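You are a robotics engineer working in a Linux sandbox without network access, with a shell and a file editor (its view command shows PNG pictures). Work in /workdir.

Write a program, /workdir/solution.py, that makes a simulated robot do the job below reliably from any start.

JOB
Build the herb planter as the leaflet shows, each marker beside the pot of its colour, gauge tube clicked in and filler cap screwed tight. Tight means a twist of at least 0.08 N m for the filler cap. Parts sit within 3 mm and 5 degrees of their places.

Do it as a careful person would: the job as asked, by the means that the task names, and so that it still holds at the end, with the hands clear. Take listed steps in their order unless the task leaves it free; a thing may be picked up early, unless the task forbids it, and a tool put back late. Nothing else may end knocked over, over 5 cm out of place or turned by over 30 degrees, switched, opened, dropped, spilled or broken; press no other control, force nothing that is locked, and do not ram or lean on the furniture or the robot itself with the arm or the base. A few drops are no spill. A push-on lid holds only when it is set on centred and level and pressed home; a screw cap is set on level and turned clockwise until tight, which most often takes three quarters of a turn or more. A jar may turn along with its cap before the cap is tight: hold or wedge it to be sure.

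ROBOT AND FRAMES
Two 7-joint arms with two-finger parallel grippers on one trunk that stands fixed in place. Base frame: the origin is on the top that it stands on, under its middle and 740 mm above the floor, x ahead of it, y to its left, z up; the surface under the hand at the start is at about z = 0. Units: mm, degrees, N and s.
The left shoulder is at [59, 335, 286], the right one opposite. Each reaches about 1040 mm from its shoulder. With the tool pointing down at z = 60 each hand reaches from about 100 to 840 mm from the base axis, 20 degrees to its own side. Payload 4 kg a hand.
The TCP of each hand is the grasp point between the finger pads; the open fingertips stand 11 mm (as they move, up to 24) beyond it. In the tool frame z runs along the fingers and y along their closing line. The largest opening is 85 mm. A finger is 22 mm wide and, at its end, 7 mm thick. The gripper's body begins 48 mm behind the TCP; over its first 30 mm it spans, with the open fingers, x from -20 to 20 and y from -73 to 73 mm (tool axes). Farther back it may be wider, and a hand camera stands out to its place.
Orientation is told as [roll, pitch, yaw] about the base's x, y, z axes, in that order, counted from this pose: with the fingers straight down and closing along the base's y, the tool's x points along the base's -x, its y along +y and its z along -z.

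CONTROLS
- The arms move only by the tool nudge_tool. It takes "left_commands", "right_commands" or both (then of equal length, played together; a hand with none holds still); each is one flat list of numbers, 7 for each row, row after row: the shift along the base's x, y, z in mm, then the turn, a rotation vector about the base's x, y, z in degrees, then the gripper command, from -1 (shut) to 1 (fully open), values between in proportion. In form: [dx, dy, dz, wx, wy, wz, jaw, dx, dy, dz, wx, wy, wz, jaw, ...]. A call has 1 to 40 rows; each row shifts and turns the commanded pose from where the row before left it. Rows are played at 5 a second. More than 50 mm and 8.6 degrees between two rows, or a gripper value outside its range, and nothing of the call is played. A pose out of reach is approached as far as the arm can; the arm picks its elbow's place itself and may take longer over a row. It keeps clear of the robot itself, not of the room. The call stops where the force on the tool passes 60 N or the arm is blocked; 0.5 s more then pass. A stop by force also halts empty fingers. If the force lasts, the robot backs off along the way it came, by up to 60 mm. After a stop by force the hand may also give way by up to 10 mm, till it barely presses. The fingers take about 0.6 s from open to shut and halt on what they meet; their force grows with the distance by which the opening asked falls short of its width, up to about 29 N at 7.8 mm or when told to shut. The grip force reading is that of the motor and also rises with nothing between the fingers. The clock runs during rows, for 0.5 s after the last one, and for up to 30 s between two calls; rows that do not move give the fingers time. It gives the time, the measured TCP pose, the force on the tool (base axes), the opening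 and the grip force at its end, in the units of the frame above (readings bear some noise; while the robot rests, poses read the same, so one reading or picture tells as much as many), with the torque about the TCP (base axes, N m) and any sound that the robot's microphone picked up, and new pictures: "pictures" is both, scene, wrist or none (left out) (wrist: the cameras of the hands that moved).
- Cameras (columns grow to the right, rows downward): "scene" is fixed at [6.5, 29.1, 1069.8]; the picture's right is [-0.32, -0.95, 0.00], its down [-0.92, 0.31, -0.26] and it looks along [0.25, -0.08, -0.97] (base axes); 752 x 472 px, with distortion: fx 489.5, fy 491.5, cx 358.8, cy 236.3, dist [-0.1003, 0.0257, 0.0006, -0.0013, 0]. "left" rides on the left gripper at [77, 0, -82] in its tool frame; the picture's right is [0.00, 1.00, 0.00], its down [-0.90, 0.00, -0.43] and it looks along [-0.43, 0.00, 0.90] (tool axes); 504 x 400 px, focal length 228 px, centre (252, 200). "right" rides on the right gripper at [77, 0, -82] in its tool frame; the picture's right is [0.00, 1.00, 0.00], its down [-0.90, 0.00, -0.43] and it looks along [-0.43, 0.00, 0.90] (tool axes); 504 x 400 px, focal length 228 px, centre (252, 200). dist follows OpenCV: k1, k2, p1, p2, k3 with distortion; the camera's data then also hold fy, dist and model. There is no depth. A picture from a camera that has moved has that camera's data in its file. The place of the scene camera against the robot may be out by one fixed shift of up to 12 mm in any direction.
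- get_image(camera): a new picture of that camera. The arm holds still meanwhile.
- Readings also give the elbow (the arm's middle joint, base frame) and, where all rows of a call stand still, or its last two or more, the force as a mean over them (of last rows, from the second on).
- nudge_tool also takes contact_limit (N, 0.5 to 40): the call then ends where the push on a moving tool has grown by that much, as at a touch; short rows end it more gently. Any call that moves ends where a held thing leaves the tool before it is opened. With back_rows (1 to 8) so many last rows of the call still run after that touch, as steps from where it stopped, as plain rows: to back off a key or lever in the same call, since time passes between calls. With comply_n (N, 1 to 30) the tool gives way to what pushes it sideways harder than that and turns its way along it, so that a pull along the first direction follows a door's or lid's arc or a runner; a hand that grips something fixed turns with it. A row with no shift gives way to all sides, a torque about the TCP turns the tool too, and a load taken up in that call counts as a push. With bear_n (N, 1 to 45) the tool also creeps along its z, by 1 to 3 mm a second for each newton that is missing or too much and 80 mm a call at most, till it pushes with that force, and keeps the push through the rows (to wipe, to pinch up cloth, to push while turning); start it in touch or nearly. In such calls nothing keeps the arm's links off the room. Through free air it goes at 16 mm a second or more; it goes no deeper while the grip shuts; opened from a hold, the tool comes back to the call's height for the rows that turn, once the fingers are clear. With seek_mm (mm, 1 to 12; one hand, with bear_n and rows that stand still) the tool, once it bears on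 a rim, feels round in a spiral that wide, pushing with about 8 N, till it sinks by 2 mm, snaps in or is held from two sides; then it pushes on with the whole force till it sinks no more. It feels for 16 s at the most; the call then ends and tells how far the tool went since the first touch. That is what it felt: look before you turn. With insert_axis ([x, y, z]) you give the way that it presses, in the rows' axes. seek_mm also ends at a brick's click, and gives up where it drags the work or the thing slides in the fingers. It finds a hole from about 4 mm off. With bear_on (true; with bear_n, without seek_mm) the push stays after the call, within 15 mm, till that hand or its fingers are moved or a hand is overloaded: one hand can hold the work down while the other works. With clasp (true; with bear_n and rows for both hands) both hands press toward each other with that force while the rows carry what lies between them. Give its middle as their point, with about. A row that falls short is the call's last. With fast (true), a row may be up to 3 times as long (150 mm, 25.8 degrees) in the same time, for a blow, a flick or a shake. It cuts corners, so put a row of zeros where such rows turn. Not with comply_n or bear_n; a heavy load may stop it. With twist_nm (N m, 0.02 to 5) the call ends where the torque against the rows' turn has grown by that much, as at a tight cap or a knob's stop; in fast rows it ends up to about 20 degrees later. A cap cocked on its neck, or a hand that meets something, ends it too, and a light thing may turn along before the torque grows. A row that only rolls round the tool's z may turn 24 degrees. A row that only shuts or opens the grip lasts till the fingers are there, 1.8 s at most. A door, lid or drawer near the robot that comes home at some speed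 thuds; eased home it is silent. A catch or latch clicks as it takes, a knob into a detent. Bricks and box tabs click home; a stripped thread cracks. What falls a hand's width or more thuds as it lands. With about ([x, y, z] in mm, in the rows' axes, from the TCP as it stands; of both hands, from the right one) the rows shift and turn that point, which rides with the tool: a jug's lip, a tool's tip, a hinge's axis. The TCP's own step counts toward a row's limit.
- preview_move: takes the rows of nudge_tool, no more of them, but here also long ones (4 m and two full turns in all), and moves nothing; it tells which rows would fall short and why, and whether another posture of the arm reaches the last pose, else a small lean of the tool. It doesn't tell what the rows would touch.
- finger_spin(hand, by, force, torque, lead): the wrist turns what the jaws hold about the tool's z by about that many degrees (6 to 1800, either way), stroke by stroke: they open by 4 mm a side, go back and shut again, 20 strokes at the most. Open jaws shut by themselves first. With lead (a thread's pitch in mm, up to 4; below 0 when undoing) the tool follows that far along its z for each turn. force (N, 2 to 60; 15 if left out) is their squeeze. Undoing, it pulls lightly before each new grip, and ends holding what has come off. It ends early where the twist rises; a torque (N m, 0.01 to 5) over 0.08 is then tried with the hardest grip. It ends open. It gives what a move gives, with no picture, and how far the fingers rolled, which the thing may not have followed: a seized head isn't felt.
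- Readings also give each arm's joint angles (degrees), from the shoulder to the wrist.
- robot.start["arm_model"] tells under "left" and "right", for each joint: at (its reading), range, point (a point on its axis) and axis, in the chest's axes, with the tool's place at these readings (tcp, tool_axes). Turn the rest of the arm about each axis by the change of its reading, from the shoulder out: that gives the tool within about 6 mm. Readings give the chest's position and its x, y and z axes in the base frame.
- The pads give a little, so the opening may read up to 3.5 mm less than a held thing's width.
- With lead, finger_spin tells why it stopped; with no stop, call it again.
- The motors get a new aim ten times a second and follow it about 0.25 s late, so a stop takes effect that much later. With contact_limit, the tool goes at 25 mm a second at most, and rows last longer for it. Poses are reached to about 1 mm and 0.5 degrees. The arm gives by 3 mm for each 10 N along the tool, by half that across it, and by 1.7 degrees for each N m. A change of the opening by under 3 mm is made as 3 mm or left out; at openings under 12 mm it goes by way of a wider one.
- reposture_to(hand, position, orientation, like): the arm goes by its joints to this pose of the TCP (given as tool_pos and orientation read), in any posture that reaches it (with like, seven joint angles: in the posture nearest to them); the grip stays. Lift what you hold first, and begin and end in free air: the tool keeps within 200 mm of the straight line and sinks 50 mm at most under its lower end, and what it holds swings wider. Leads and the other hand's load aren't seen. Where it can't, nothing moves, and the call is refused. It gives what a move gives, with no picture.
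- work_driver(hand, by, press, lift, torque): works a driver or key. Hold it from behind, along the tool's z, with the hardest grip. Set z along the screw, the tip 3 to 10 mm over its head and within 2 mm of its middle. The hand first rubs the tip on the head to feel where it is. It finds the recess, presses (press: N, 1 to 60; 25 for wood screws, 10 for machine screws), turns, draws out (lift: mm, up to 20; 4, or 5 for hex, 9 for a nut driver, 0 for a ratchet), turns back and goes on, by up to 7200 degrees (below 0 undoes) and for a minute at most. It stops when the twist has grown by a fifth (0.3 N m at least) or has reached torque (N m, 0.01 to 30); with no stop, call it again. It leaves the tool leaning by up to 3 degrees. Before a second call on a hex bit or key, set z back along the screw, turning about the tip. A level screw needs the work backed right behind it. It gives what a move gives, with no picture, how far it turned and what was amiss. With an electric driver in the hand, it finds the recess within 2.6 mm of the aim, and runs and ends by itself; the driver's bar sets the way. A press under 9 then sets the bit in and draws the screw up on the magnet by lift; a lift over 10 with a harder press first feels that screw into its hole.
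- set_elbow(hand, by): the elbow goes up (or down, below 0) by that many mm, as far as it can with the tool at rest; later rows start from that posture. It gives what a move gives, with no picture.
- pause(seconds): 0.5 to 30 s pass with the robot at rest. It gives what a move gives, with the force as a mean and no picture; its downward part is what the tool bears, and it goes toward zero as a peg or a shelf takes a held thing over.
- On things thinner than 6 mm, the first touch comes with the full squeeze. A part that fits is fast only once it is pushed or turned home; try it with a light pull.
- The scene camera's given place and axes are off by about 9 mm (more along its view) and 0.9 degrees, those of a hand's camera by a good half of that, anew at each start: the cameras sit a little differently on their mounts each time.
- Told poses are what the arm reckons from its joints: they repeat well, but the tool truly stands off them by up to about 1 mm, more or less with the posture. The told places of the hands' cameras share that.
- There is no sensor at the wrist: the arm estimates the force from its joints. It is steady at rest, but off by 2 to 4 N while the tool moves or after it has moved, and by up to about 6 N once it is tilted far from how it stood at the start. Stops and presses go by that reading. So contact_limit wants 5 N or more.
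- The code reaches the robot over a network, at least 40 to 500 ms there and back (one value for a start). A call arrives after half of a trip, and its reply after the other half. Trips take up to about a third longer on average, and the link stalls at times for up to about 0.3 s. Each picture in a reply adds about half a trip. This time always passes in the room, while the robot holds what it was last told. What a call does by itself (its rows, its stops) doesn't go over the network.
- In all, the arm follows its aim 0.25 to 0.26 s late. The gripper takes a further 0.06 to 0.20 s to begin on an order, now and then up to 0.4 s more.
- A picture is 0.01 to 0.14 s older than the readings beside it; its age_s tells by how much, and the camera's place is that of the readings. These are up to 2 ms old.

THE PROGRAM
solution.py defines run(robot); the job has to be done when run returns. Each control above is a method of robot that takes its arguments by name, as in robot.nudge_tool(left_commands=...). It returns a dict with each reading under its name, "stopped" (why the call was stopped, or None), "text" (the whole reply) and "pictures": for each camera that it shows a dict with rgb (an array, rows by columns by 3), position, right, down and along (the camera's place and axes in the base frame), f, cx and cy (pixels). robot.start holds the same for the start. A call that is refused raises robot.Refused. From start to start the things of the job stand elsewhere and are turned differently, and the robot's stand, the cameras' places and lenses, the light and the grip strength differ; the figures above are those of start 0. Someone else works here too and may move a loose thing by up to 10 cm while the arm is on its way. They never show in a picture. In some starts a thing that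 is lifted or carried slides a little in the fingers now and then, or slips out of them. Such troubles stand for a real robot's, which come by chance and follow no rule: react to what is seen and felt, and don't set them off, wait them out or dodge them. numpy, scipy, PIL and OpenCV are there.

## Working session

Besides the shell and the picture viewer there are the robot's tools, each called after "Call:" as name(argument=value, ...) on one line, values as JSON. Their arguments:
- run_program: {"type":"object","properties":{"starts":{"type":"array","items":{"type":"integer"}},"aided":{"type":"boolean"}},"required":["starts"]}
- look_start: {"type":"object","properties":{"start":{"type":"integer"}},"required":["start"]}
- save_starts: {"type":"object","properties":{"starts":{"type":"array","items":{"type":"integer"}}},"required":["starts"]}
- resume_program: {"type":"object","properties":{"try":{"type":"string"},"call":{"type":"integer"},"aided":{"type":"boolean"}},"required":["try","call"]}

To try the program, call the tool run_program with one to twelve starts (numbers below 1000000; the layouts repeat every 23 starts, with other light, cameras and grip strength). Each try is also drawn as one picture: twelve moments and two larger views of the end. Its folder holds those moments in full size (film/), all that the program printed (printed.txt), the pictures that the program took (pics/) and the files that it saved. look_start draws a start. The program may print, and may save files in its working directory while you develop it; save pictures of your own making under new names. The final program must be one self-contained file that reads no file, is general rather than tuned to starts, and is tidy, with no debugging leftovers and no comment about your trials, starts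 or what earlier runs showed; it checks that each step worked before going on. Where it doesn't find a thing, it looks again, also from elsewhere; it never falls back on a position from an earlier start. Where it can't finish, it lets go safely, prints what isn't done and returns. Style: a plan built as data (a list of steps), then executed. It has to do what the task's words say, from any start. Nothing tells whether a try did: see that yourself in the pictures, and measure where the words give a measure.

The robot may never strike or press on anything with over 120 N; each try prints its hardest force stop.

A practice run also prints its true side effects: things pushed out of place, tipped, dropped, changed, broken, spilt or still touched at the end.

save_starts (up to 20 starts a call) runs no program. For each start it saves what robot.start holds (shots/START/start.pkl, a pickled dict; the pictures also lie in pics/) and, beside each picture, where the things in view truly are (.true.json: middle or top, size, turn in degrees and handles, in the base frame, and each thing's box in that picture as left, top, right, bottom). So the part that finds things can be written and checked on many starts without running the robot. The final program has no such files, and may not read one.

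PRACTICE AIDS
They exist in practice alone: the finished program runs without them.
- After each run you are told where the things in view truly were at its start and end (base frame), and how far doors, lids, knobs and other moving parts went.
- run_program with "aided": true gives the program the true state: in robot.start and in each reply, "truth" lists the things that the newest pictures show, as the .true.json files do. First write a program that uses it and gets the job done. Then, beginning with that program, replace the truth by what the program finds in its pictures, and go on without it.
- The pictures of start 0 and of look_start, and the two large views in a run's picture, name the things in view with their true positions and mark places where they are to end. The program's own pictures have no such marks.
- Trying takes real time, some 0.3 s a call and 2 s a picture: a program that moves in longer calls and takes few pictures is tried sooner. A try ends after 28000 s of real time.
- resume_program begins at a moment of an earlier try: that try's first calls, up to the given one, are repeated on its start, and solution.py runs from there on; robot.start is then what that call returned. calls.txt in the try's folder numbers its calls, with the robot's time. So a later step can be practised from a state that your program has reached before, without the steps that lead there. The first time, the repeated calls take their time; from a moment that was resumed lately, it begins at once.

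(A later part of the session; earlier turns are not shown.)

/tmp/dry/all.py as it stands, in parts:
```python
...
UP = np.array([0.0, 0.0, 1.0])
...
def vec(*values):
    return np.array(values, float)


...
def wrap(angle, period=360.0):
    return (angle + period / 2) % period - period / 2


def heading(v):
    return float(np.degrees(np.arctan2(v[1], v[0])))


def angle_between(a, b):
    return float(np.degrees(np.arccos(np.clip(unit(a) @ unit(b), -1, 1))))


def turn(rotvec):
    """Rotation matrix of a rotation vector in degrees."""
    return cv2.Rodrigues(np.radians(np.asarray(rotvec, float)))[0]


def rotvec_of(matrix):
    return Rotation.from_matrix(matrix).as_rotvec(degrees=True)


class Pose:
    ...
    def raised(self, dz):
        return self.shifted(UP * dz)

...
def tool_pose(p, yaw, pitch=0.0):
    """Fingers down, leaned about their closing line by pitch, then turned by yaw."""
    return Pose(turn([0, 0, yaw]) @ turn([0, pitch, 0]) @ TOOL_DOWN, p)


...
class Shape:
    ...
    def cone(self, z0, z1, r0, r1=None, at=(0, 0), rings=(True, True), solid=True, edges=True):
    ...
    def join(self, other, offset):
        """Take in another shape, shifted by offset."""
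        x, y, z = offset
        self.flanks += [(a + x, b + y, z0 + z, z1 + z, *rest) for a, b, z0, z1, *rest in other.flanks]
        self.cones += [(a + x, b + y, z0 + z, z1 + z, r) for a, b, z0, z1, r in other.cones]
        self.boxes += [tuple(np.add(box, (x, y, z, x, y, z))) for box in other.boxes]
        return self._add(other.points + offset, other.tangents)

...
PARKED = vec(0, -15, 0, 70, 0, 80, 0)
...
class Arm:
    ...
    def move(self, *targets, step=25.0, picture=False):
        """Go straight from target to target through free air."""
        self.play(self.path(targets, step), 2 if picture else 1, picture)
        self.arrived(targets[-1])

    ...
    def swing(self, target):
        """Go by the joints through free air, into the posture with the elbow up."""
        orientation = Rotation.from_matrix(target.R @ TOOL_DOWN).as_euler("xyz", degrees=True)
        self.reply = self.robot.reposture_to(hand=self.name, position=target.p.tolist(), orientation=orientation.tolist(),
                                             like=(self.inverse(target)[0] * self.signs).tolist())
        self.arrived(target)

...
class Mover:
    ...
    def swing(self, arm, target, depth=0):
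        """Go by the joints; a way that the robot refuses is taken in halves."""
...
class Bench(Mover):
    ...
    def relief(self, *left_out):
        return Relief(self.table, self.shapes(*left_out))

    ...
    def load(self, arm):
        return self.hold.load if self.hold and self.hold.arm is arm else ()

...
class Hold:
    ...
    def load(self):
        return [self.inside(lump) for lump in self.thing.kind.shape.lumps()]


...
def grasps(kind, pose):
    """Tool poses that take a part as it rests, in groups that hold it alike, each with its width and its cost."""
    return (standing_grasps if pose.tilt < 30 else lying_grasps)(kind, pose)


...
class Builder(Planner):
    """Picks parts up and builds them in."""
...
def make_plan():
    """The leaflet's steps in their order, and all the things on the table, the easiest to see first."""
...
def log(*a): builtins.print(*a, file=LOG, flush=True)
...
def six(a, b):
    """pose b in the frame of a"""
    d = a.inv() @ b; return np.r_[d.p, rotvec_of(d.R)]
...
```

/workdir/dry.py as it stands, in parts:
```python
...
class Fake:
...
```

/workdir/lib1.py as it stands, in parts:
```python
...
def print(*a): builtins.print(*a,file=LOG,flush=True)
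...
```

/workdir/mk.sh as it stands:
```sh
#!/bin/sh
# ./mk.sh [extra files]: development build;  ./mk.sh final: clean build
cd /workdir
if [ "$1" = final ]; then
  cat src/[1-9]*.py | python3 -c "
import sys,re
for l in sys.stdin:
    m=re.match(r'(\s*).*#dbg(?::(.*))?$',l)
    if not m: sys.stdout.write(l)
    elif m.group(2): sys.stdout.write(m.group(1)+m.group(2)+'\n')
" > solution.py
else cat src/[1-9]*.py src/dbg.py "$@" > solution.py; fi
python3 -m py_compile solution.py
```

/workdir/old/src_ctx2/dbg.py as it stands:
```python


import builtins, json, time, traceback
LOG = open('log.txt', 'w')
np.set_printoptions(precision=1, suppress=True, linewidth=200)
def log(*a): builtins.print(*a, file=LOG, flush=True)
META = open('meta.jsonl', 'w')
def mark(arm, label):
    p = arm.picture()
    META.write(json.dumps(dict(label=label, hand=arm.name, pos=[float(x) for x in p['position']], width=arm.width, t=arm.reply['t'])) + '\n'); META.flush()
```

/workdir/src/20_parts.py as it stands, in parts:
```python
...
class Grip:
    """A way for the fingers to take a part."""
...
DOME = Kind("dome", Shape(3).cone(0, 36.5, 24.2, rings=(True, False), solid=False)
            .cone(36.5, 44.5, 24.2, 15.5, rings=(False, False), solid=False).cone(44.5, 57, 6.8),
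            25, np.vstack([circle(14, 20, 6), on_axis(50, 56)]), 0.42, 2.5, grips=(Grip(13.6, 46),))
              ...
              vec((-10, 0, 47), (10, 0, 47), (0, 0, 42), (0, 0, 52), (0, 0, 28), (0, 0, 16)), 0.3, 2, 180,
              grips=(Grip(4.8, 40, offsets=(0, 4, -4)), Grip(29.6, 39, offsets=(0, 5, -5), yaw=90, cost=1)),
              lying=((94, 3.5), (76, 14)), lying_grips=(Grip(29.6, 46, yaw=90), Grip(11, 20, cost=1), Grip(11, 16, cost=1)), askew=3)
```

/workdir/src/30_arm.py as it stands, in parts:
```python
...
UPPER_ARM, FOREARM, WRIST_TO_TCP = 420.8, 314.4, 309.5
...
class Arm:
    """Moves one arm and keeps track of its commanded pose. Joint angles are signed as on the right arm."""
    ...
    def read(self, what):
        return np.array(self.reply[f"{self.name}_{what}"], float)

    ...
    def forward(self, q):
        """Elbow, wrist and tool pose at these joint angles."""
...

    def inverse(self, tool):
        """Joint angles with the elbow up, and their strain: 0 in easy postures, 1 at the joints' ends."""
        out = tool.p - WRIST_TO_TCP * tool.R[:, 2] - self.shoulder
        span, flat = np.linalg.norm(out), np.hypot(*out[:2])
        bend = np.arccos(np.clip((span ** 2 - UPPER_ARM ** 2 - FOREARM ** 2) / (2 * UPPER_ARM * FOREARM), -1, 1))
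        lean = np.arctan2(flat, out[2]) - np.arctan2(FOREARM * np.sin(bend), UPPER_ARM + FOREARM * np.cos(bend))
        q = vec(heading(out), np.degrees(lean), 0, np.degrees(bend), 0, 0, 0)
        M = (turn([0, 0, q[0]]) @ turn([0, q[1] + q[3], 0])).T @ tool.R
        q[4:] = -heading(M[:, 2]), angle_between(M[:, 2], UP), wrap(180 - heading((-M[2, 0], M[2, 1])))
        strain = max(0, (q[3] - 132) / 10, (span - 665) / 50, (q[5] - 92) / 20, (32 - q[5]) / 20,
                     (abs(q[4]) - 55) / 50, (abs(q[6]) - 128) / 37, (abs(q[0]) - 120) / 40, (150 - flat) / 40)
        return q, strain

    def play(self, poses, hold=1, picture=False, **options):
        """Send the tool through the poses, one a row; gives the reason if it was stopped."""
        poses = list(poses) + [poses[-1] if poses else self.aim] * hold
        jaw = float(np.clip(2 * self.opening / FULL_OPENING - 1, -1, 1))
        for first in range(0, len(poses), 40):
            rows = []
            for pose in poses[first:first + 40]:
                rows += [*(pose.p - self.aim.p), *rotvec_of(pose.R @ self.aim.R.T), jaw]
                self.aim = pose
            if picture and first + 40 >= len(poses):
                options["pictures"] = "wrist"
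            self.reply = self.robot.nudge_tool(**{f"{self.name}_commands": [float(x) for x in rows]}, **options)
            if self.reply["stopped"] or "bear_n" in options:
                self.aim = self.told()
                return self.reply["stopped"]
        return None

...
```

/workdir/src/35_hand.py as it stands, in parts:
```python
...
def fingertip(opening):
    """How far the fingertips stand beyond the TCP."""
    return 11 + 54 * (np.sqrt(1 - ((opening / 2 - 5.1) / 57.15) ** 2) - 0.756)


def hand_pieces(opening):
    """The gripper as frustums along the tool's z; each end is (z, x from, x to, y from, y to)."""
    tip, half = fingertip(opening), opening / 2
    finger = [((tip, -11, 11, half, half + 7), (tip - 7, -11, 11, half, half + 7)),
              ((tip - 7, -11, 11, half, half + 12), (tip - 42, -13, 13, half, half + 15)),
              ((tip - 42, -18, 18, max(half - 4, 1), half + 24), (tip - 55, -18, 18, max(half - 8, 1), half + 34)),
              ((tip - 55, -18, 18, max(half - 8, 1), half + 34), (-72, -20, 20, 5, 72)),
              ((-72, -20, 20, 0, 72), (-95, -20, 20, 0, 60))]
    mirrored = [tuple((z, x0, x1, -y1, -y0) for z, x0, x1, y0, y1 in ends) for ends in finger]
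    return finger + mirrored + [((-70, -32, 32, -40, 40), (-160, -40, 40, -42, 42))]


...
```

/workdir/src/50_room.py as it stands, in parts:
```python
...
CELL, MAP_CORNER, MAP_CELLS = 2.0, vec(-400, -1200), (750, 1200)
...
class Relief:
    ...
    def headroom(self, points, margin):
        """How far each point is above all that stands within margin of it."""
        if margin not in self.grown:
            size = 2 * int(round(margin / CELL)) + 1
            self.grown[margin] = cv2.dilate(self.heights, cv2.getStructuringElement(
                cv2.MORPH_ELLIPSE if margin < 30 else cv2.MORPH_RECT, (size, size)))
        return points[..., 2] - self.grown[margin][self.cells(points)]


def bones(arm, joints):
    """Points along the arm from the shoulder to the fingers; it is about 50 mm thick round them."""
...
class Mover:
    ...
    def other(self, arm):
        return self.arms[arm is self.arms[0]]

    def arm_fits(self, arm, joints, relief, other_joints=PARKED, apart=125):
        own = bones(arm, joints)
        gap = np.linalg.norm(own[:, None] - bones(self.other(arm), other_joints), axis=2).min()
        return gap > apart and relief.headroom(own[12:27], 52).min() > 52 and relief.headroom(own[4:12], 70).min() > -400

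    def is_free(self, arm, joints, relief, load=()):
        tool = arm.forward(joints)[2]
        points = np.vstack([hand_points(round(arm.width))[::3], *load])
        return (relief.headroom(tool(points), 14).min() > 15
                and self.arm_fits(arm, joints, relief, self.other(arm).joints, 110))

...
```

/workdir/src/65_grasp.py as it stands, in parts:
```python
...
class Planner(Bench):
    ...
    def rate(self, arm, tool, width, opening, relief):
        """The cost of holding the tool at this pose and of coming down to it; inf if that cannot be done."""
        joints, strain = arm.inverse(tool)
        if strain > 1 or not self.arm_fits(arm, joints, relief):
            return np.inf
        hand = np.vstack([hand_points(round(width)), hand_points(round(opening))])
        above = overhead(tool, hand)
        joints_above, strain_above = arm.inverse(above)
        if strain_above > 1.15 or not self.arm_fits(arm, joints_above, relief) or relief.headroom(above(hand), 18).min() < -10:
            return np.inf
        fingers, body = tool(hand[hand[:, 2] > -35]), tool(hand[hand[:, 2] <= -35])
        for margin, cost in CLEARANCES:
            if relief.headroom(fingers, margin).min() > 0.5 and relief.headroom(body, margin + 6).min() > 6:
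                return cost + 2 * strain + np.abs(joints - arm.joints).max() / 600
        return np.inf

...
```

```bash
cd /workdir && python3 - <<'E'
import pickle
s=pickle.load(open('shots/0/start.pkl','rb'))
print([ (j['range']) for j in s['arm_model']['right']['joints']] if 'joints' in s['arm_model']['right'] else s['arm_model']['right'])
E
sed -i 's/grips=(Grip(4.8, 40, offsets=(0, 4, -4)),/grips=(Grip(4.8, 40, (0, 12, -12, 24, -24, 33, -33, 42, -42), (0, 4, -4)),/' src/20_parts.py
timeout 200 python3 /tmp/t5.py 015_start2 16 2| grep -v "goal left" | head -60
```

```text
{'at': [-12.41, 16.29, -47.09, 84.01, 11.89, 84.72, 145.49], 'range': [[-175.0, 175.0], [-126.0, 126.0], [-175.0, 175.0], [2.0, 145.0], [-175.0, 175.0], [-117.0, 117.0], [-175.0, 175.0]], 'point': [[60.0, -330.0, -128.3], [58.8, -335.2, 0.0], [115.1, -354.2, 202.0], [169.3, -361.6, 405.2], [336.8, -238.6, 387.8], [423.5, -178.5, 378.3], [423.7, -178.1, 210.8]], 'axis': [[0.0, 0.0, 1.0], [0.2149, 0.9766, 0.0], [-0.274, 0.0603, -0.9598], [-0.5403, 0.816, 0.2055], [-0.8199, -0.5655, 0.0899], [-0.5677, 0.8232, 0.0003], [-0.0016, -0.0015, 1.0]], 'slides': [False, False, False, False, False, False, False], 'tcp': [423.9, -177.9, 68.8], 'tool_axes': [[-1.0, -0.0015, -0.0016], [-0.0015, 1.0, 0.0015], [0.0016, 0.0015, -1.0]]}
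green marker [454.  124.9   0. ] [ 156.4 -261.3   50.1] 96.53676625830991
goal right 1.6 [ 72  22   0 139  16  49   9] 0.78 0.12 gap 427 True [(-9, 0), (-22, 0), (-25, 0)] inf
goal right 1.8 [ 72  22   0 140  17  49   9] 0.84 0.18 gap 431 True [(-22, 0), (-22, 0), (-28, 0)] inf
goal right 1.8 [ 73  22   0 139  16  50   9] 0.71 0.07 gap 423 True [(-15, 7), (-15, 7), (-22, 0)] inf
goal right 2.1 [ 75  30   0 134  16  56   6] 0.26 0.00 gap 385 True [(-19, -11), (-19, -20), (-22, -20)] inf
goal right 2.3 [ 75  30   0 135  16  55   6] 0.33 0.00 gap 389 True [(-19, -20), (-22, -20), (-26, -20)] inf
goal right 2.3 [ 76  30   0 133  16  56   6] 0.20 0.00 gap 381 True [(-19, -11), (-19, -11), (-22, -20)] inf
goal right 2.2 [ 19  17   0 139  -7  46  -6] 0.80 0.05 gap 583 True [(-28, 3), (-34, 3), (-34, 3)] inf
goal right 2.5 [ 20  17   0 140  -7  46  -6] 0.88 0.12 gap 583 True [(-20, 3), (-20, 3), (-34, 3)] inf
goal right 2.5 [ 19  18   0 139  -7  47  -6] 0.71 0.00 gap 584 True [(-34, 8), (-34, 8), (-34, 3)] inf
pick right 0.0 [ 49  52   0  69   0  58 161] 0.90 0.90 gap 358 True [(19, 95), (19, 95), (19, 95)] 2.1
pick right 0.0 [ 49  52   0  69   0  58 -18] 0.00 0.00 gap 358 True [(19, 95), (19, 95), (19, 95)] 0.1
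pick right 0.2 [ 48  53   0  68   0  58 161] 0.91 0.91 gap 357 True [(19, 95), (19, 95), (19, 95)] 2.1
pick right 0.2 [ 49  52   0  70   0  57 -18] 0.00 0.00 gap 359 True [(19, 95), (19, 95), (19, 95)] 0.1
pick right 0.2 [ 49  52   0  70   0  57 161] 0.90 0.90 gap 359 True [(19, 95), (19, 95), (19, 95)] 2.1
pick right 0.2 [ 48  53   0  68   0  58 -18] 0.00 0.00 gap 357 True [(19, 95), (19, 95), (19, 95)] 0.1
pick right 0.6 [ 47  62   0  48  -3  80 164] 0.98 0.96 gap 355 True [(19, 92), (19, 92), (19, 92)] 2.2
pick right 0.6 [ 51  46   0  85   7  37 -25] 0.00 0.00 gap 376 True [(21, 92), (21, 92), (19, 92)] 0.1
pick right 0.8 [ 47  62   0  47  -3  81 164] 0.98 0.96 gap 355 True [(19, 92), (19, 92), (19, 92)] 2.2
pick right 0.8 [ 51  45   0  86   7  36 -26] 0.00 0.00 gap 377 True [(22, 92), (22, 92), (21, 92)] 0.1
pick right 0.8 [ 47  61   0  50  -3  79 164] 0.98 0.96 gap 355 True [(19, 92), (19, 92), (19, 92)] 2.2
pick right 0.8 [ 51  46   0  84   6  37 -25] 0.00 0.00 gap 375 True [(21, 92), (19, 92), (19, 92)] 0.1
pick right 0.6 [ 51  46   0  85   7  37 154] 0.70 0.75 gap 376 True [(21, 92), (21, 92), (19, 92)] 1.7
pick right 0.6 [ 47  62   0  48  -3  80 -15] 0.13 0.42 gap 355 True [(19, 92), (19, 92), (19, 92)] 0.4
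pick right 0.8 [ 51  46   0  84   6  37 154] 0.71 0.76 gap 375 True [(21, 92), (19, 92), (19, 92)] 1.7
pick right 0.8 [ 47  61   0  50  -3  79 -15] 0.05 0.34 gap 355 True [(19, 92), (19, 92), (19, 92)] 0.2
pick right 0.8 [ 51  45   0  86   7  36 153] 0.70 0.74 gap 377 True [(22, 92), (22, 92), (21, 92)] 1.6
pick right 0.8 [ 47  62   0  47  -3  81 -15] 0.21 0.49 gap 355 True [(19, 92), (19, 92), (19, 92)] 0.5
pick right 1.2 [ 54  42   0  99  30  18 -51] 0.68 0.15 gap 396 True [(22, 90), (19, 90), (19, 90)] 1.5
pick right 1.4 [ 54  42   0 100  31  18 -52] 0.69 0.17 gap 394 True [(24, 96), (22, 90), (19, 90)] 1.5
pick right 1.4 [ 53  42   0  98  30  18 -50] 0.66 0.14 gap 397 True [(19, 90), (19, 90), (19, 85)] 1.4
pick right 1.2 [ 54  42   0  99  30  18 128] 0.68 0.35 gap 396 True [(22, 90), (19, 90), (19, 90)] 1.6
pick right 1.4 [ 53  42   0  98  30  18 129] 0.66 0.36 gap 397 True [(19, 90), (19, 90), (19, 85)] 1.5
pick right 1.4 [ 54  42   0 100  31  18 127] 0.69 0.33 gap 394 True [(24, 92), (22, 90), (19, 90)] 1.6
pick right 1.6 [  56   41    0  108   92   13 -114] 0.91 0.70 gap 383 True [(22, 92), (19, 92), (19, 85)] 2.0
pick right 1.8 [  56   41    0  109   93   13 -116] 0.90 0.71 gap 383 True [(22, 92), (22, 92), (19, 92)] 2.0
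pick right 1.8 [  56   42    0  107   90   13 -112] 0.92 0.70 gap 384 True [(19, 92), (19, 85), (19, 85)] 2.0
pick right 1.6 [ 56  41   0 108  92  13  65] 0.91 0.70 gap 383 True [(22, 73), (19, 73), (19, 73)] 2.0
pick right 1.8 [ 56  42   0 107  90  13  67] 0.92 0.70 gap 384 True [(19, 73), (19, 73), (19, 73)] 2.0
pick right 1.8 [ 56  41   0 109  93  13  63] 0.90 0.71 gap 383 True [(22, 73), (22, 73), (19, 73)] 2.0
pick right 1.0 [  49   52    0   69    0   57 -108] 0.00 0.00 gap 359 True [(18, 80), (18, 80), (18, 80)] 0.2
pick right 1.0 [49 52  0 69  0 57 71] 0.00 0.00 gap 359 True [(18, 94), (18, 94), (18, 94)] 0.1
pick right 1.2 [  49   53    0   68    0   58 -108] 0.00 0.00 gap 357 True [(18, 80), (18, 80), (18, 80)] 0.2
pick right 1.2 [48 52  0 69  0 57 71] 0.00 0.00 gap 362 True [(18, 94), (18, 94), (18, 94)] 0.1
pick right 1.2 [  48   52    0   69    0   57 -108] 0.00 0.00 gap 362 True [(18, 80), (18, 80), (18, 80)] 0.2
pick right 1.2 [49 53  0 68  0 58 71] 0.00 0.00 gap 357 True [(18, 94), (18, 94), (18, 94)] 0.1
pick right 1.6 [  54   56    0   62   11   66 -119] 0.00 0.00 gap 332 True [(18, 90), (18, 90), (18, 90)] 0.2
pick right 1.6 [ 42  51   0  74 -14  52  86] 0.00 0.00 gap 398 True [(18, 90), (18, 90), (18, 90)] 0.1
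pick right 1.9 [  55   56    0   61   11   67 -119] 0.00 0.00 gap 330 True [(18, 90), (18, 90), (18, 90)] 0.2
pick right 1.9 [ 42  51   0  74 -14  52  87] 0.00 0.00 gap 400 True [(18, 90), (18, 90), (18, 90)] 0.1
pick right 1.9 [  54   56    0   62   11   66 -119] 0.00 0.00 gap 334 True [(18, 90), (18, 90), (18, 90)] 0.2
pick right 1.9 [ 43  51   0  74 -14  52  86] 0.00 0.00 gap 395 True [(18, 90), (18, 90), (18, 90)] 0.1
pick right 1.6 [ 42  51   0  74 -14  52 -93] 0.00 0.00 gap 398 True [(18, 60), (18, 60), (18, 60)] 0.2
pick right 1.6 [54 56  0 62 11 66 60] 0.00 0.00 gap 332 True [(18, 90), (18, 90), (18, 90)] 0.1
pick right 1.9 [ 43  51   0  74 -14  52 -93] 0.00 0.00 gap 395 True [(18, 60), (18, 60), (18, 60)] 0.2
pick right 1.9 [54 56  0 62 11 66 60] 0.00 0.00 gap 334 True [(18, 90), (18, 90), (18, 90)] 0.1
pick right 1.9 [ 42  51   0  74 -14  52 -92] 0.00 0.00 gap 400 True [(18, 63), (18, 63), (18, 60)] 0.2
pick right 1.9 [55 56  0 61 11 67 60] 0.00 0.00 gap 330 True [(18, 90), (18, 90), (18, 90)] 0.1
pick right 2.2 [  60   62    0   52   21   78 -126] 0.00 0.16 gap 331 True [(18, 83), (18, 83), (18, 83)] 0.2
pick right 2.2 [ 35  51   0  77 -32  52 104] 0.00 0.00 gap 443 True [(18, 83), (18, 83), (18, 83)] 0.2
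```

```bash
cd /workdir && python3 - <<'E'
import re
p='src/30_arm.py'; s=open(p).read()
a=s.index('    def inverse(self, tool):'); b=s.index('    def play(')
s=s[:a]+'''    def inverse(self, tool, swivel=0.0):
        """Joint angles with the elbow up, and their strain: 0 in easy postures, 1 at the joints' ends."""
        out = tool.p - WRIST_TO_TCP * tool.R[:, 2] - self.shoulder
        span, flat = np.linalg.norm(out), np.hypot(*out[:2])
        bend = np.degrees(np.arccos(np.clip((span ** 2 - UPPER_ARM ** 2 - FOREARM ** 2) / (2 * UPPER_ARM * FOREARM), -1, 1)))
        fore = turn([0, 0, -swivel]) @ turn([0, bend, 0])
        x, y, z = UPPER_ARM * UP + FOREARM * fore[:, 2]
        ahead = np.sqrt(max(flat ** 2 - y ** 2, 0))
        q = vec(heading(out) - heading((ahead, y)), heading((out[2], ahead)) - heading((z, x)), swivel, bend, 0, 0, 0)
        M = (turn([0, 0, q[0]]) @ turn([0, q[1], 0]) @ fore).T @ tool.R
        q[4:] = -heading(M[:, 2]), angle_between(M[:, 2], UP), wrap(180 - heading((-M[2, 0], M[2, 1])))
        strain = max(0, (q[3] - 132) / 10, (span - 665) / 50, (q[5] - 92) / 20, (32 - q[5]) / 20, (abs(q[4]) - 55) / 50,
                     (abs(q[6]) - 128) / 37, (abs(q[0]) - 120) / 40, (150 - ahead) / 40, abs(swivel) / 55)
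        if abs(q[6]) > 150 and not swivel and q[1] > 20:        # the elbow swings aside to spare the last joint
            eased = self.inverse(tool, np.sign(q[6]) * 1.5 * (150 - abs(q[6])))
            return min((q, strain), eased, key=lambda posture: posture[1])
        return q, strain

'''+s[b:]
open(p,'w').write(s)
E
sed -i 's/Grip(4.8, 40, (0, 12, -12, 24, -24, 33, -33, 42, -42), (0, 4, -4))/Grip(4.8, 40, offsets=(0, 4, -4))/' src/20_parts.py
cat > /tmp/t6.py <<'E'
exec(open('/workdir/dry.py').read().split("if __name__")[0])
f=Fake(); a=Arm(f,'left')
for p in ((156,-261,100),(400,100,60),(600,330,60)):
  for yaw in range(0,360,15):
    t=tool_pose(p,yaw); q,s=a.inverse(t)
    if abs(q[6])>125 or q[2]: print(p,yaw,q,'%.2f'%s,np.abs(six(a.forward(q)[2],t)).max().round(2))
E
timeout 100 python3 /tmp/t6.py;  timeout 200 python3 /tmp/t5.py 015_start2 16 | grep -v inf
```

```text
(156, -261, 100) 225 [-80.8  49.8   0.   68.3  -0.   61.9 125.8] 0.00 0.0
(156, -261, 100) 240 [-80.8  49.8   0.   68.3  -0.   61.9 140.8] 0.35 0.0
(156, -261, 100) 255 [-85.   50.   -8.7  68.3   7.5  62.2 150.9] 0.62 0.0
(156, -261, 100) 270 [-95.4  53.  -31.2  68.3  27.   65.7 153.6] 0.69 0.0
(156, -261, 100) 285 [ -64.    54.2   36.3   68.3  -31.4   67.  -154.3] 0.71 0.0
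(156, -261, 100) 300 [ -74.1   50.4   13.8   68.3  -12.    62.7 -151.4] 0.63 0.0
(156, -261, 100) 315 [ -80.8   49.8    0.    68.3   -0.    61.9 -144.2] 0.44 0.0
(156, -261, 100) 330 [ -80.8   49.8    0.    68.3   -0.    61.9 -129.2] 0.03 0.0
(400, 100, 60) 0 [ -34.1   34.5    0.   112.3   -0.    33.2 -145.9] 0.48 0.0
(400, 100, 60) 15 [ -34.1   34.5    0.   112.3   -0.    33.2 -130.9] 0.08 0.0
(400, 100, 60) 285 [-34.1  34.5   0.  112.3  -0.   33.2 139.1] 0.30 0.0
(400, 100, 60) 300 [-38.4  34.6  -6.1 112.3   6.3  33.4 148.1] 0.54 0.0
(400, 100, 60) 315 [-53.9  37.5 -28.6 112.3  28.7  37.3 141.9] 0.52 0.0
(400, 100, 60) 330 [  -7.7   40.3   38.9  112.3  -38.2   41.  -140. ] 0.71 0.0
(400, 100, 60) 345 [ -22.5   35.4   16.4  112.3  -16.8   34.5 -145. ] 0.46 0.0
(600, 330, 60) 0 [  24.2   54.    45.    85.1  -42.1   58.7 -148.7] 0.82 0.0
(600, 330, 60) 15 [  12.8   48.1   22.5   85.1  -21.5   51.1 -148.5] 0.55 0.0
(600, 330, 60) 30 [   0.    46.2    0.    85.1   -0.    48.7 -150. ] 0.59 0.0
(600, 330, 60) 45 [   0.    46.2    0.    85.1   -0.    48.7 -135. ] 0.19 0.0
(600, 330, 60) 315 [  0.   46.2   0.   85.1  -0.   48.7 135. ] 0.19 0.0
(600, 330, 60) 330 [  0.   46.2   0.   85.1  -0.   48.7 150. ] 0.59 0.0
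(600, 330, 60) 345 [-12.8  48.1 -22.5  85.1  21.5  51.1 148.5] 0.55 0.0
green marker [454.  124.9   0. ] [ 156.4 -261.3   50.1] 96.53676625830991
```

```bash
cd /workdir && timeout 200 python3 /tmp/t5.py 015_start2 16 | awk '$0 ~ /1[456][0-9]\]/' | head -30; python3 - <<'E'
import json,glob
for f in sorted(glob.glob('/workdir/shots/2/pics/*.true.json'))[:1]:
    d=json.load(open(f)); print(f)
    for t in (d if isinstance(d,list) else d.get('things',d))[:4]: print(t)
E
ls shots/2 shots/2/pics
```

```text
goal left 0.0 [-99  54 -40  67  34  70 155] 0.75 0.85 gap 118 False [(0, -214), (-27, -234), (-34, -234)] inf
goal left 0.2 [-98  54 -40  66  34  70 156] 0.76 0.85 gap 117 False [(-27, -234), (-34, -234), (-34, -234)] inf
goal left 0.2 [-99  53 -40  68  34  69 155] 0.74 0.84 gap 120 False [(8, -214), (0, -214), (-27, -234)] inf
goal left 0.6 [-93  63 -41  45  33  91 162] 0.92 1.00 gap 106 False [(-18, -238), (-27, -238), (-34, -238)] inf
goal left 0.8 [-93  64 -41  43  33  92 162] 0.94 1.01 gap 105 False [(-27, -238), (-27, -238), (-34, -238)] inf
goal left 0.8 [-94  63 -41  46  33  91 161] 0.91 0.98 gap 106 False [(-1, -238), (-10, -238), (-27, -238)] inf
goal left 0.6 [-102   46  -39   84   39   49  147] 0.72 0.72 gap 141 False [(6, 26), (-22, 26), (-29, -209)] inf
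goal left 0.8 [-102   47  -39   83   39   50  148] 0.72 0.72 gap 138 False [(-22, 39), (-29, -209), (-30, -209)] inf
goal left 0.8 [-102   46  -39   85   39   49  147] 0.72 0.72 gap 143 False [(-1, 26), (-10, 26), (-29, 26)] inf
/workdir/shots/2/pics/000_left.true.json
{'name': 'planter tank', 'centre': [225.0, -218.0, 30.0], 'size': [230.0, 176.0, 60.0], 'yaw': 97.0, 'tilt': 0, 'foot_top_z': [0.0, 60.0], 'box': [0, 0, 107, 57]}
{'name': 'planter deck', 'centre': [183.0, -527.0, 16.0], 'size': [230.0, 176.0, 32.0], 'yaw': 96.0, 'tilt': 0, 'foot_top_z': [0.0, 32.0]}
{'name': 'wick', 'centre': [373.0, -431.0, 23.0], 'size': [12.0, 12.0, 45.0], 'yaw': 52.0, 'tilt': 0, 'foot_top_z': [0.0, 45.0]}
{'name': 'green herb pot', 'centre': [353.0, -31.0, 36.0], 'size': [58.0, 58.0, 71.0], 'yaw': -114.0, 'tilt': 0, 'foot_top_z': [0.0, 71.0], 'box': [125, 57, 170, 101]}
shots/2:
pics
start.pkl

shots/2/pics:
000_left.json
000_left.png
000_left.true.json
000_right.json
000_right.png
000_right.true.json
000_scene.json
000_scene.png
000_scene.true.json
```

```bash
cd /workdir && python3 - <<'E'
p='src/50_room.py'; s=open(p).read()
old=s[s.index("            size = 2 * int(round(margin / CELL)) + 1"):s.index("        return points[..., 2] - self.grown")]
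new='''            reach = int(round(margin / CELL))
            square = int(np.ceil(0.35 * reach))
            grown = cv2.dilate(self.heights, np.ones((2 * square + 1,) * 2, np.uint8))
            self.grown[margin] = cv2.dilate(grown, cv2.getStructuringElement(cv2.MORPH_CROSS, (3, 3)), iterations=reach - square)
'''
s=s.replace(old,new); open(p,'w').write(s)
E
python3 - <<'E'
import cv2,numpy as np
a=np.zeros((21,21),np.float32);a[10,10]=1
for reach in (0,1,2,3,4,6):
    sq=int(np.ceil(.35*reach)); g=cv2.dilate(a,np.ones((2*sq+1,)*2,np.uint8)); g=cv2.dilate(g,cv2.getStructuringElement(cv2.MORPH_CROSS,(3,3)),iterations=reach-sq)
    y,x=np.nonzero(g); print(reach,np.hypot(y-10,x-10).max().round(1),abs(x-10).max(), cv2.getStructuringElement(cv2.MORPH_ELLIPSE,(2*reach+1,)*2).sum(), g.sum())
E
timeout 200 python3 /tmp/t5.py 015_start2 16 | awk '$0 ~ /1[456][0-9]\]/' | head -30
```

```text
0 0.0 0 1 1.0
1 1.4 1 5 9.0
2 2.2 2 17 21.0
3 3.6 3 33 45.0
4 4.5 4 57 69.0
6 6.7 6 121 145.0
goal left 0.0 [-99  54 -40  67  34  70 155] 0.75 0.85 gap 118 False [(0, -214), (-27, -234), (-34, -234)] inf
goal left 0.2 [-98  54 -40  66  34  70 156] 0.76 0.85 gap 117 False [(-27, -234), (-34, -234), (-34, -234)] inf
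goal left 0.2 [-99  53 -40  68  34  69 155] 0.74 0.84 gap 120 False [(8, -214), (0, -214), (-27, -234)] inf
goal left 0.6 [-93  63 -41  45  33  91 162] 0.92 1.00 gap 106 False [(-18, -238), (-27, -238), (-34, -238)] inf
goal left 0.8 [-93  64 -41  43  33  92 162] 0.94 1.01 gap 105 False [(-27, -238), (-27, -238), (-34, -238)] inf
goal left 0.8 [-94  63 -41  46  33  91 161] 0.91 0.98 gap 106 False [(-1, -238), (-10, -238), (-27, -238)] inf
goal left 0.6 [-102   46  -39   84   39   49  147] 0.72 0.72 gap 141 False [(6, 26), (-22, 26), (-29, -209)] inf
goal left 0.8 [-102   47  -39   83   39   50  148] 0.72 0.72 gap 138 False [(-29, 39), (-29, -209), (-30, -209)] inf
goal left 0.8 [-102   46  -39   85   39   49  147] 0.72 0.72 gap 143 False [(-1, 26), (-10, 26), (-29, 26)] inf
```

```bash
cd /workdir && sed -i 's/square = int(np.ceil(0.35 \* reach))/square = round(0.36 * reach)/' src/50_room.py && cat >> /tmp/t5.py <<'E'
if len(sys.argv)>4:
  arm=b.arms[1]
  for tools,width,cost in grasps(thing.kind,goal):
    q,st=arm.inverse(tools[0])
    if st<1 and abs(q[6])>140:
        own=bones(arm,q); print(np.int32(q),np.int32(relief.headroom(own[12:27],52)),np.int32(own[26]),np.int32(own[18]))
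E
timeout 200 python3 /tmp/t5.py 015_start2 16 0 x | head -20
```

```text
green marker [454.  124.9   0. ] [ 156.4 -261.3   50.1] 96.53676625830991
[-99  54 -40  67  34  70 155] [490 412 398 326 301 287 287 263 240 216 192 169 145 121  98] [ 156 -261  234] [ 156 -261  423]
[-98  54 -40  66  34  70 156] [488 410 397 326 300 287 287 263 240 216 192 169 145 121  98] [ 156 -265  234] [ 156 -265  423]
[-99  53 -40  68  34  69 155] [492 413 399 327 301 287 287 263 240 216 192 169 145 121  98] [ 155 -257  234] [ 155 -257  423]
[-93  63 -41  45  33  91 162] [ 386  379  314  308   25   18   18   -4  -27  -50  -73  -97 -120 -143   97] [ 159 -289  233] [ 164 -328  418]
[-93  64 -41  43  33  92 162] [ 383  377  313   30   24   18   18   -4  -27  -50  -73  -97 -120 -143 -166] [ 160 -293  233] [ 164 -332  418]
[-94  63 -41  46  33  91 161] [ 388  381  316  309   25   18   18   -4  -27  -50  -73  -97 -120  120   97] [ 159 -285  233] [ 163 -324  418]
[-102   46  -39   84   39   49  147] [391 496 412 334 314 282 282 259 236 213 189 166 143 120  97] [ 153 -233  233] [ 148 -194  418]
[-102   47  -39   83   39   50  148] [389 495 411 334 314 282 282 259 236 213 189 166 143 120  97] [ 153 -237  233] [ 149 -198  418]
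[-102   46  -39   85   39   49  147] [392 372 412 335 315 282 282 259 236 213 189 166 143 120  97] [ 152 -229  233] [ 148 -190  418]
```

```bash
cd /workdir && python3 - <<'E'
p='src/30_arm.py'; s=open(p).read()
a=s.index("        strain = max(0, (q[3] - 132)"); b=s.index("        return q, strain\n\n    def play")
s=s[:a]+'''        strain = max(0, (q[3] - 132) / 10, (span - 665) / 50, (q[5] - 92) / 20, (32 - q[5]) / 20, (abs(q[4]) - 55) / 50,
                     (abs(q[6]) - 128) / 37, (abs(q[0]) - 120) / 40, (-self.side * q[0] - 85) / 15, (150 - ahead) / 40,
                     abs(swivel) / 60)
        if abs(q[6]) > 150 and not swivel and q[1] > 20:        # the elbow swings aside to spare the last joint
            eased = [self.inverse(tool, 1.5 * (limit - q[6] % 360)) for limit in (150, 210)]
            return min((q, strain), *eased, key=lambda posture: posture[1])
'''+s[b:]
open(p,'w').write(s)
E
timeout 200 python3 /tmp/t5.py 015_start2 16 | grep -v inf | head
```

```text
green marker [454.  124.9   0. ] [ 156.4 -261.3   50.1] 96.53676625830991
```

```bash
cd /workdir && timeout 200 python3 /tmp/t5.py 015_start2 16 | awk '$0 ~ /1[456][0-9]\]/' | head -30
```

```text
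goal left 0.0 [ -59   56   49   67  -41   72 -157] 0.82 0.88 gap 118 False [(0, -214), (-27, -234), (-34, -234)] inf
goal left 0.2 [ -59   57   49   66  -41   73 -157] 0.82 0.85 gap 117 False [(-27, -234), (-34, -234), (-34, -234)] inf
goal left 0.2 [ -58   56   49   68  -41   72 -157] 0.82 0.89 gap 120 False [(8, -214), (0, -214), (-27, -234)] inf
goal left 0.6 [-93  63 -41  45  33  91 162] 0.92 1.00 gap 106 False [(-18, -238), (-27, -238), (-27, -238)] inf
goal left 0.8 [-93  64 -41  43  33  92 162] 0.94 1.01 gap 105 False [(-27, -238), (-27, -238), (-34, -238)] inf
goal left 0.8 [-94  63 -41  46  33  91 161] 0.91 0.98 gap 106 False [(-1, -238), (-10, -238), (-27, -238)] inf
goal left 0.6 [ -53   50   50   84  -48   54 -148] 0.84 0.84 gap 141 True [(6, 26), (-22, 26), (-29, -209)] inf
goal left 0.8 [ -53   50   50   83  -48   54 -148] 0.84 0.84 gap 138 True [(-22, 39), (-29, -209), (-30, -209)] inf
goal left 0.8 [ -53   50   50   85  -48   53 -147] 0.84 0.84 gap 143 True [(-1, 26), (-10, 26), (-27, 26)] inf
```

```bash
cd /workdir && cat > src/x_prev.py <<'E'
def run(robot):
    steps, things = make_plan()
    b = Builder(robot, things)
    right, left = b.arms
    for arm in b.arms: arm.move(arm.aim.raised(max(0, 330 - arm.aim.p[2])))
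    b.swing(right, right.forward(PARKED)[2])
    def ask(arm, tag, tool):
        rows = []; last = arm.aim
        for pose in (tool.raised(100), tool):
            rows += [*(pose.p - last.p), *rotvec_of(pose.R @ last.R.T), -0.7]; last = pose
        r = robot.preview_move(**{arm.name + '_commands': [float(x) for x in rows]})
        log(tag, arm.inverse(tool), ' | '.join(l for l in r['text'].split('\n') if l.strip() and not l.startswith(('left_', 'right_', 'chest')))[:420])
    for yaw in (96.5, 276.5):
        for lean in (0, 12, -12, 24, -24):
            ask(left, 'left yaw %.0f lean %.0f' % (yaw, lean), tool_pose((156, -261, 115), yaw, lean))
    for yaw in (6.5, 186.5):
        ask(left, 'left yaw %.0f' % yaw, tool_pose((156, -261, 115), yaw, 0))
    b.swing(left, left.forward(PARKED)[2])
    for yaw in (96.5, 276.5):
        for lean in (0, 12, -12, 24, -24):
            ask(right, 'right yaw %.0f lean %.0f' % (yaw, lean), tool_pose((156, -261, 115), yaw, lean))
E
./mk.sh src/x_prev.py
```

```text
(no output)
```

Call:
run_program(starts=[2], aided=true)

```text
start 2: the program ran to its end; ended at 19 s after 26 calls; force stops 0; side effects: none; picture: runs/016_start2/film.png
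truly, at the start (base frame, mm): planter tank middle [225.0, -218.0, 30.0], turned 97.0 degrees; planter deck middle [183.0, -527.0, 16.0], turned 96.0 degrees; wick middle [373.0, -431.0, 23.0], turned 52.0 degrees; green herb pot middle [353.0, -31.0, 36.0], turned -114.0 degrees; clear dome middle [103.0, 98.0, 29.0], turned -88.0 degrees; green marker middle [453.0, 125.0, 28.0], turned 31.0 degrees; wick middle [491.0, -243.0, 23.0], turned -113.0 degrees; purple herb pot middle [244.0, 106.0, 36.0], turned 78.0 degrees; clear dome middle [260.0, 295.0, 29.0], turned 170.0 degrees; purple marker middle [613.0, 126.0, 28.0], turned 17.0 degrees; wick middle [331.0, -498.0, 23.0], turned 98.0 degrees; yellow herb pot middle [180.0, -5.0, 36.0], turned 70.0 degrees; clear dome middle [454.0, -54.0, 29.0], turned 95.0 degrees; yellow marker middle [513.0, -42.0, 28.0], turned -82.0 degrees; wick middle [356.0, -151.0, 23.0], turned 6.0 degrees; orange herb pot middle [350.0, 63.0, 36.0], turned -123.0 degrees
truly, at the end (base frame, mm): planter tank middle [225.0, -218.0, 30.0], turned 97.0 degrees; planter deck middle [183.0, -527.0, 16.0], turned 96.0 degrees; wick middle [373.0, -431.0, 23.0], turned 52.0 degrees; green herb pot middle [353.0, -31.0, 36.0], turned -114.0 degrees; clear dome middle [103.0, 98.0, 29.0], turned -88.0 degrees; green marker middle [453.0, 125.0, 28.0], turned 31.0 degrees; wick middle [491.0, -243.0, 23.0], turned -113.0 degrees; purple herb pot middle [244.0, 106.0, 36.0], turned 78.0 degrees; clear dome middle [260.0, 295.0, 29.0], turned 170.0 degrees; purple marker middle [613.0, 126.0, 28.0], turned 17.0 degrees; wick middle [331.0, -498.0, 23.0], turned 98.0 degrees; yellow herb pot middle [180.0, -5.0, 36.0], turned 70.0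 degrees; clear dome middle [454.0, -54.0, 29.0], turned 95.0 degrees; yellow marker middle [513.0, -42.0, 28.0], turned -82.0 degrees; wick middle [356.0, -151.0, 23.0], turned 6.0 degrees; orange herb pot middle [350.0, 63.0, 36.0], turned -123.0 degrees
```

```bash
cd /workdir && grep -v '^      \[' runs/016_start2/log.txt | cut -c1-520 | head -30
```

```text
left yaw 96 lean 0 (array([-80.8,  48.8,   0. ,  67.4,  -0. ,  63.9,  -2.7]), 0) left hand would fall short: row 1, 2 (row 1: the arm would meet the other arm; short by 10.0 mm and 2.0 degrees; another posture of the arm reaches the last pose)
left yaw 96 lean 12 (array([-80.4,  41.5,   0. ,  84.1,   0.9,  42.4,  -3.7]), 0) every row is in reach
left yaw 96 lean -12 (array([-81. ,  58.9,   0. ,  46.8,  -0.5,  86.3,  -2.4]), 0.2209652983084402) left hand would fall short: row 1, 2 (row 1: the arm would meet the other arm; short by 19.0 mm and 4.0 degrees; no clear posture reaches the last pose from here; it does with the tool turned by [-15.0, -2.0, 0.0] degrees about the base axes)
left yaw 96 lean 24 (array([-80. ,  36.9,   0. ,  98.6,   4. ,  20.6,  -6.9]), 0.5722837562926817) every row is in reach
left yaw 96 lean -24 (array([-81.2,  77.5,   0. ,   8.7,  -1. , 117.8,  -2.5]), 1.3625127659111058) left hand would fall short: row 1, 2 (row 1: joint 6 at its end (1 is at the shoulder); short by 33.0 mm and 7.0 degrees; no clear posture reaches the last pose from here; it does with the tool turned by [-30.0, -3.0, 0.0] degrees about the base axes)
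left yaw 276 lean 0 (array([ -59.3,   56.7,   49.1,   67.4,  -41.4,   72.9, -157.4]), 0.8181586054944034) left hand would fall short: row 1, 2 (row 1: the arm would meet the other arm; short by 12.0 mm and 2.0 degrees; another posture of the arm reaches the last pose)
left yaw 276 lean 12 (array([-94.3,  63.3, -41.4,  46.8,  33.2,  91. , 161.7]), 0.9108513786219081) left hand would fall short: row 1, 2 (row 1: the arm would meet the other arm; short by 22.0 mm and 4.0 degrees; no clear posture reaches the last pose from here; it does with the tool turned by [-15.0, -2.0, 0.0] degrees about the base axes)
left yaw 276 lean -12 (array([ -53.6,   50.8,   50.5,   84.1,  -48.3,   54.4, -148.3]), 0.8420716618711793) left hand would fall short: row 1 (row 1: the arm would meet the other arm; short by 3.0 mm and 1.0 degrees; another posture of the arm reaches the last pose)
left yaw 276 lean 24 (array([-81.2,  77.5,   0. ,   8.7,  -1. , 117.8, 177.5]), 1.3625127659111058) left hand would fall short: row 1, 2 (row 1: joint 6, 7 at its end (1 is at the shoulder); short by 44.0 mm and 8.0 degrees; no clear posture reaches the last pose from here; it does with the tool turned by [-30.0, -3.0, 0.0] degrees about the base axes)
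left yaw 276 lean -24 (array([ -47.3,   49. ,   55.3,   98.6,  -68.3,   40.8, -129.4]), 0.9224860933310695) every row is in reach
left yaw 6 (array([-80.8,  48.8,   0. ,  67.4,  -0. ,  63.9, -92.7]), 0) left hand would fall short: row 1, 2 (row 1: the arm would meet the other arm; short by 22.0 mm and 0.0 degrees; no clear posture reaches the last pose from here; it does with the tool turned by [-12.0, 9.0, 0.0] degrees about the base axes)
left yaw 186 (array([-80.8,  48.8,   0. ,  67.4,  -0. ,  63.9,  87.3]), 0) left hand would fall short: row 1, 2 (row 1: joint 6, 7 at its end (1 is at the shoulder); short by 164.0 mm and 58.0 degrees; another posture of the arm reaches the last pose)
right yaw 96 lean 0 (array([  35.7,   -3. ,    0. ,  156.5,   -0. ,   26.5, -119.2]), 2.4513223740291976) right hand would fall short: row 2 (row 2: joint 4 at its end (1 is at the shoulder); short by 75.0 mm and 0.0 degrees; no clear posture reaches the last pose from here; it does with the tool turned by [-12.0, 9.0, 0.0] degrees about the base axes)
right yaw 96 lean 12 (array([  56.3,    4.4,    0. ,  151.7,   13.9,   33.9, -152. ]), 1.9686614177661341) right hand would fall short: row 2 (row 2: joint 4 at its end (1 is at the shoulder); short by 42.0 mm and 0.0 degrees; no clear posture reaches the last pose from here; it does with the tool turned by [-15.0, -2.0, 0.0] degrees about the base axes)
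right yaw 96 lean -12 (array([  2.8,  -3. ,   0. , 159.5, -27.2,  27. , -61.6]), 2.7469363095446937) right hand would fall short: row 1, 2 (row 1: the arm would meet the robot's body; short by 20.0 mm and 4.0 degrees; no clear posture reaches the last pose from here; it does with the tool turned by [-23.0, 18.0, 4.0] degrees about the base axes)
right yaw 96 lean 24 (array([  67.2,   14.3,    0. ,  145.9,   17.2,   42.4, -165.7]), 1.3866864556200995) every row is in reach
right yaw 96 lean -24 (array([-27. ,   6.9,   0. , 159.6, -38.2,  33.3, -20.8]), 2.7639122078091107) right hand would fall short: row 1, 2 (row 1: the arm would meet the robot's body; short by 40.0 mm and 8.0 degrees; no clear posture reaches the last pose from here; it does with the tool turned by [-23.0, 17.0, 9.0] degrees about the base axes)
right yaw 276 lean 0 (array([ 35.7,  -3. ,   0. , 156.5,  -0. ,  26.5,  60.8]), 2.4513223740291976) right hand would fall short: row 2 (row 2: joint 4 at its end (1 is at the shoulder); short by 75.0 mm and 0.0 degrees; no clear posture reaches the last pose from here; it does with the tool turned by [-12.0, 9.0, 0.0] degrees about the base axes)
right yaw 276 lean 12 (array([  2.8,  -3. ,   0. , 159.5, -27.2,  27. , 118.4]), 2.7469363095446937) right hand would fall short: row 1, 2 (row 1: the arm would meet the robot's body; short by 26.0 mm and 5.0 degrees; no clear posture reaches the last pose from here; it does with the tool turned by [-3.0, 29.0, 6.0] degrees about the base axes)
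right yaw 276 lean -12 (array([ 56.3,   4.4,   0. , 151.7,  13.9,  33.9,  28. ]), 1.9686614177661341) right hand would fall short: row 2 (row 2: joint 4 at its end (1 is at the shoulder); short by 45.0 mm and 0.0 degrees; no clear posture reaches the last pose from here; it does with the tool turned by [-2.0, 15.0, -3.0] degrees about the base axes)
right yaw 276 lean 24 (array([-27. ,   6.9,   0. , 159.6, -38.2,  33.3, 159.2]), 2.7639122078091107) right hand would fall short: row 1, 2 (row 1: the arm would meet the robot's body; short by 31.0 mm and 6.0 degrees; no clear posture reaches the last pose from here; it does with the tool turned by [-3.0, 27.0, 12.0] degrees about the base axes)
right yaw 276 lean -24 (array([ 67.2,  14.3,   0. , 145.9,  17.2,  42.4,  14.3]), 1.3866864556200995) every row is in reach
```

```bash
cd /workdir && python3 - <<'E'
p='src/20_parts.py'; s=open(p).read()
s=s.replace("grips=(Grip(4.8, 40, offsets=(0, 4, -4)), Grip(29.6, 39, offsets=(0, 5, -5), yaw=90, cost=1)),",
"grips=(Grip(4.8, 40, (0, 10, -10), (0, 4, -4)), Grip(4.8, 44, (0, 9, -9, 18, -18, 28, -28), (0, 4, -4), cost=0.5),\n                     Grip(29.6, 39, offsets=(0, 5, -5), yaw=90, cost=1)),")
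s=s.replace(".cone(36.5, 44.5, 24.2, 15.5, rings=(False, False), solid=False).cone(44.5, 57, 6.8),",
".cone(36.5, 40.5, 24.2, 19.9, rings=(False, False), solid=False)\n            .cone(40.5, 44.5, 19.9, 15.5, rings=(False, False), solid=False).cone(44.5, 57, 6.8),")
open(p,'w').write(s)
p='src/35_hand.py'; s=open(p).read()
s=s.replace("    tip, half = fingertip(opening), opening / 2\n","    tip, half, knuckle = fingertip(opening), opening / 2, 66 + opening / 12\n")
s=s.replace("(-72, -20, 20, 5, 72)),","(-72, -20, 20, 5, knuckle)),").replace("((-72, -20, 20, 0, 72), (-95","((-72, -20, 20, 0, knuckle), (-95")
open(p,'w').write(s)
p='src/65_grasp.py'; s=open(p).read()
s=s.replace("relief.headroom(above(hand), 18).min() < -10","relief.headroom(above(hand), 14).min() < -10")
open(p,'w').write(s)
p='src/50_room.py'; s=open(p).read()
s=s.replace("apart=125","apart=130").replace("self.other(arm).joints, 110))","self.other(arm).joints, 125))")
open(p,'w').write(s)
E
timeout 200 python3 /tmp/t5.py 015_start2 16 | awk '$0 ~ /1[2456][0-9]\]/ || $2=="right"' | grep True | head -30
```

```text
goal right 1.9 [  70   17    0  142   16   47 -167] 1.07 0.90 gap 452 True [(-2, -170), (-15, -176), (-15, -182)] inf
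goal right 2.1 [  70   17    0  141   16   47 -167] 1.08 0.91 gap 448 True [(-8, -170), (-8, -170), (-15, -176)] inf
goal right 2.1 [  69   16    0  142   16   46 -167] 1.09 0.89 gap 456 True [(-15, -176), (-15, -176), (-19, -182)] inf
goal right 1.9 [ 70  17   0 142  16  47  12] 1.03 0.26 gap 452 True [(-2, 15), (-15, 15), (-15, 15)] inf
goal right 2.1 [ 69  16   0 142  16  46  12] 1.09 0.31 gap 456 True [(-15, 15), (-15, 15), (-19, 15)] inf
goal right 2.1 [ 70  17   0 141  16  47  12] 0.97 0.20 gap 448 True [(-8, 21), (-8, 15), (-15, 15)] inf
goal right 2.2 [ 19  17   0 139  -7  46  -6] 0.80 0.05 gap 583 True [(-24, 3), (-30, 3), (-34, 3)] inf
goal right 2.5 [ 20  17   0 140  -7  46  -6] 0.88 0.12 gap 583 True [(-16, 3), (-20, 3), (-30, 3)] inf
goal right 2.5 [ 19  18   0 139  -7  47  -6] 0.71 0.00 gap 584 True [(-34, 8), (-34, 3), (-34, 3)] inf
goal left 0.5 [ -54   51   50   82  -46   57 -150] 0.84 0.83 gap 137 True [(7, 27), (-19, 27), (-26, -210)] inf
goal left 0.7 [ -54   51   50   81  -46   57 -150] 0.84 0.83 gap 134 True [(-19, 40), (-26, -210), (-30, -210)] inf
goal left 0.7 [ -53   50   50   82  -46   56 -149] 0.84 0.83 gap 139 True [(3, 27), (-6, 27), (-23, -210)] inf
goal left 0.9 [ -54   51   50   80  -45   59 -151] 0.83 0.83 gap 134 True [(11, 31), (-15, 31), (-22, -206)] inf
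goal left 1.1 [ -55   51   49   79  -45   59 -151] 0.83 0.83 gap 132 True [(-15, 44), (-22, -206), (-26, -206)] inf
goal left 1.1 [ -54   50   50   81  -45   58 -151] 0.83 0.83 gap 137 True [(7, 31), (-1, 31), (-19, -206)] inf
goal left 1.4 [ -50   48   52   92  -54   46 -141] 0.87 0.85 gap 151 True [(8, 27), (-12, 27), (-19, 27)] inf
goal left 1.6 [ -50   48   52   91  -54   46 -141] 0.87 0.85 gap 149 True [(-12, 27), (-19, 27), (-23, 27)] inf
goal left 1.6 [ -50   47   52   93  -55   45 -140] 0.87 0.86 gap 154 True [(-3, 27), (-3, 27), (-12, 27)] inf
```

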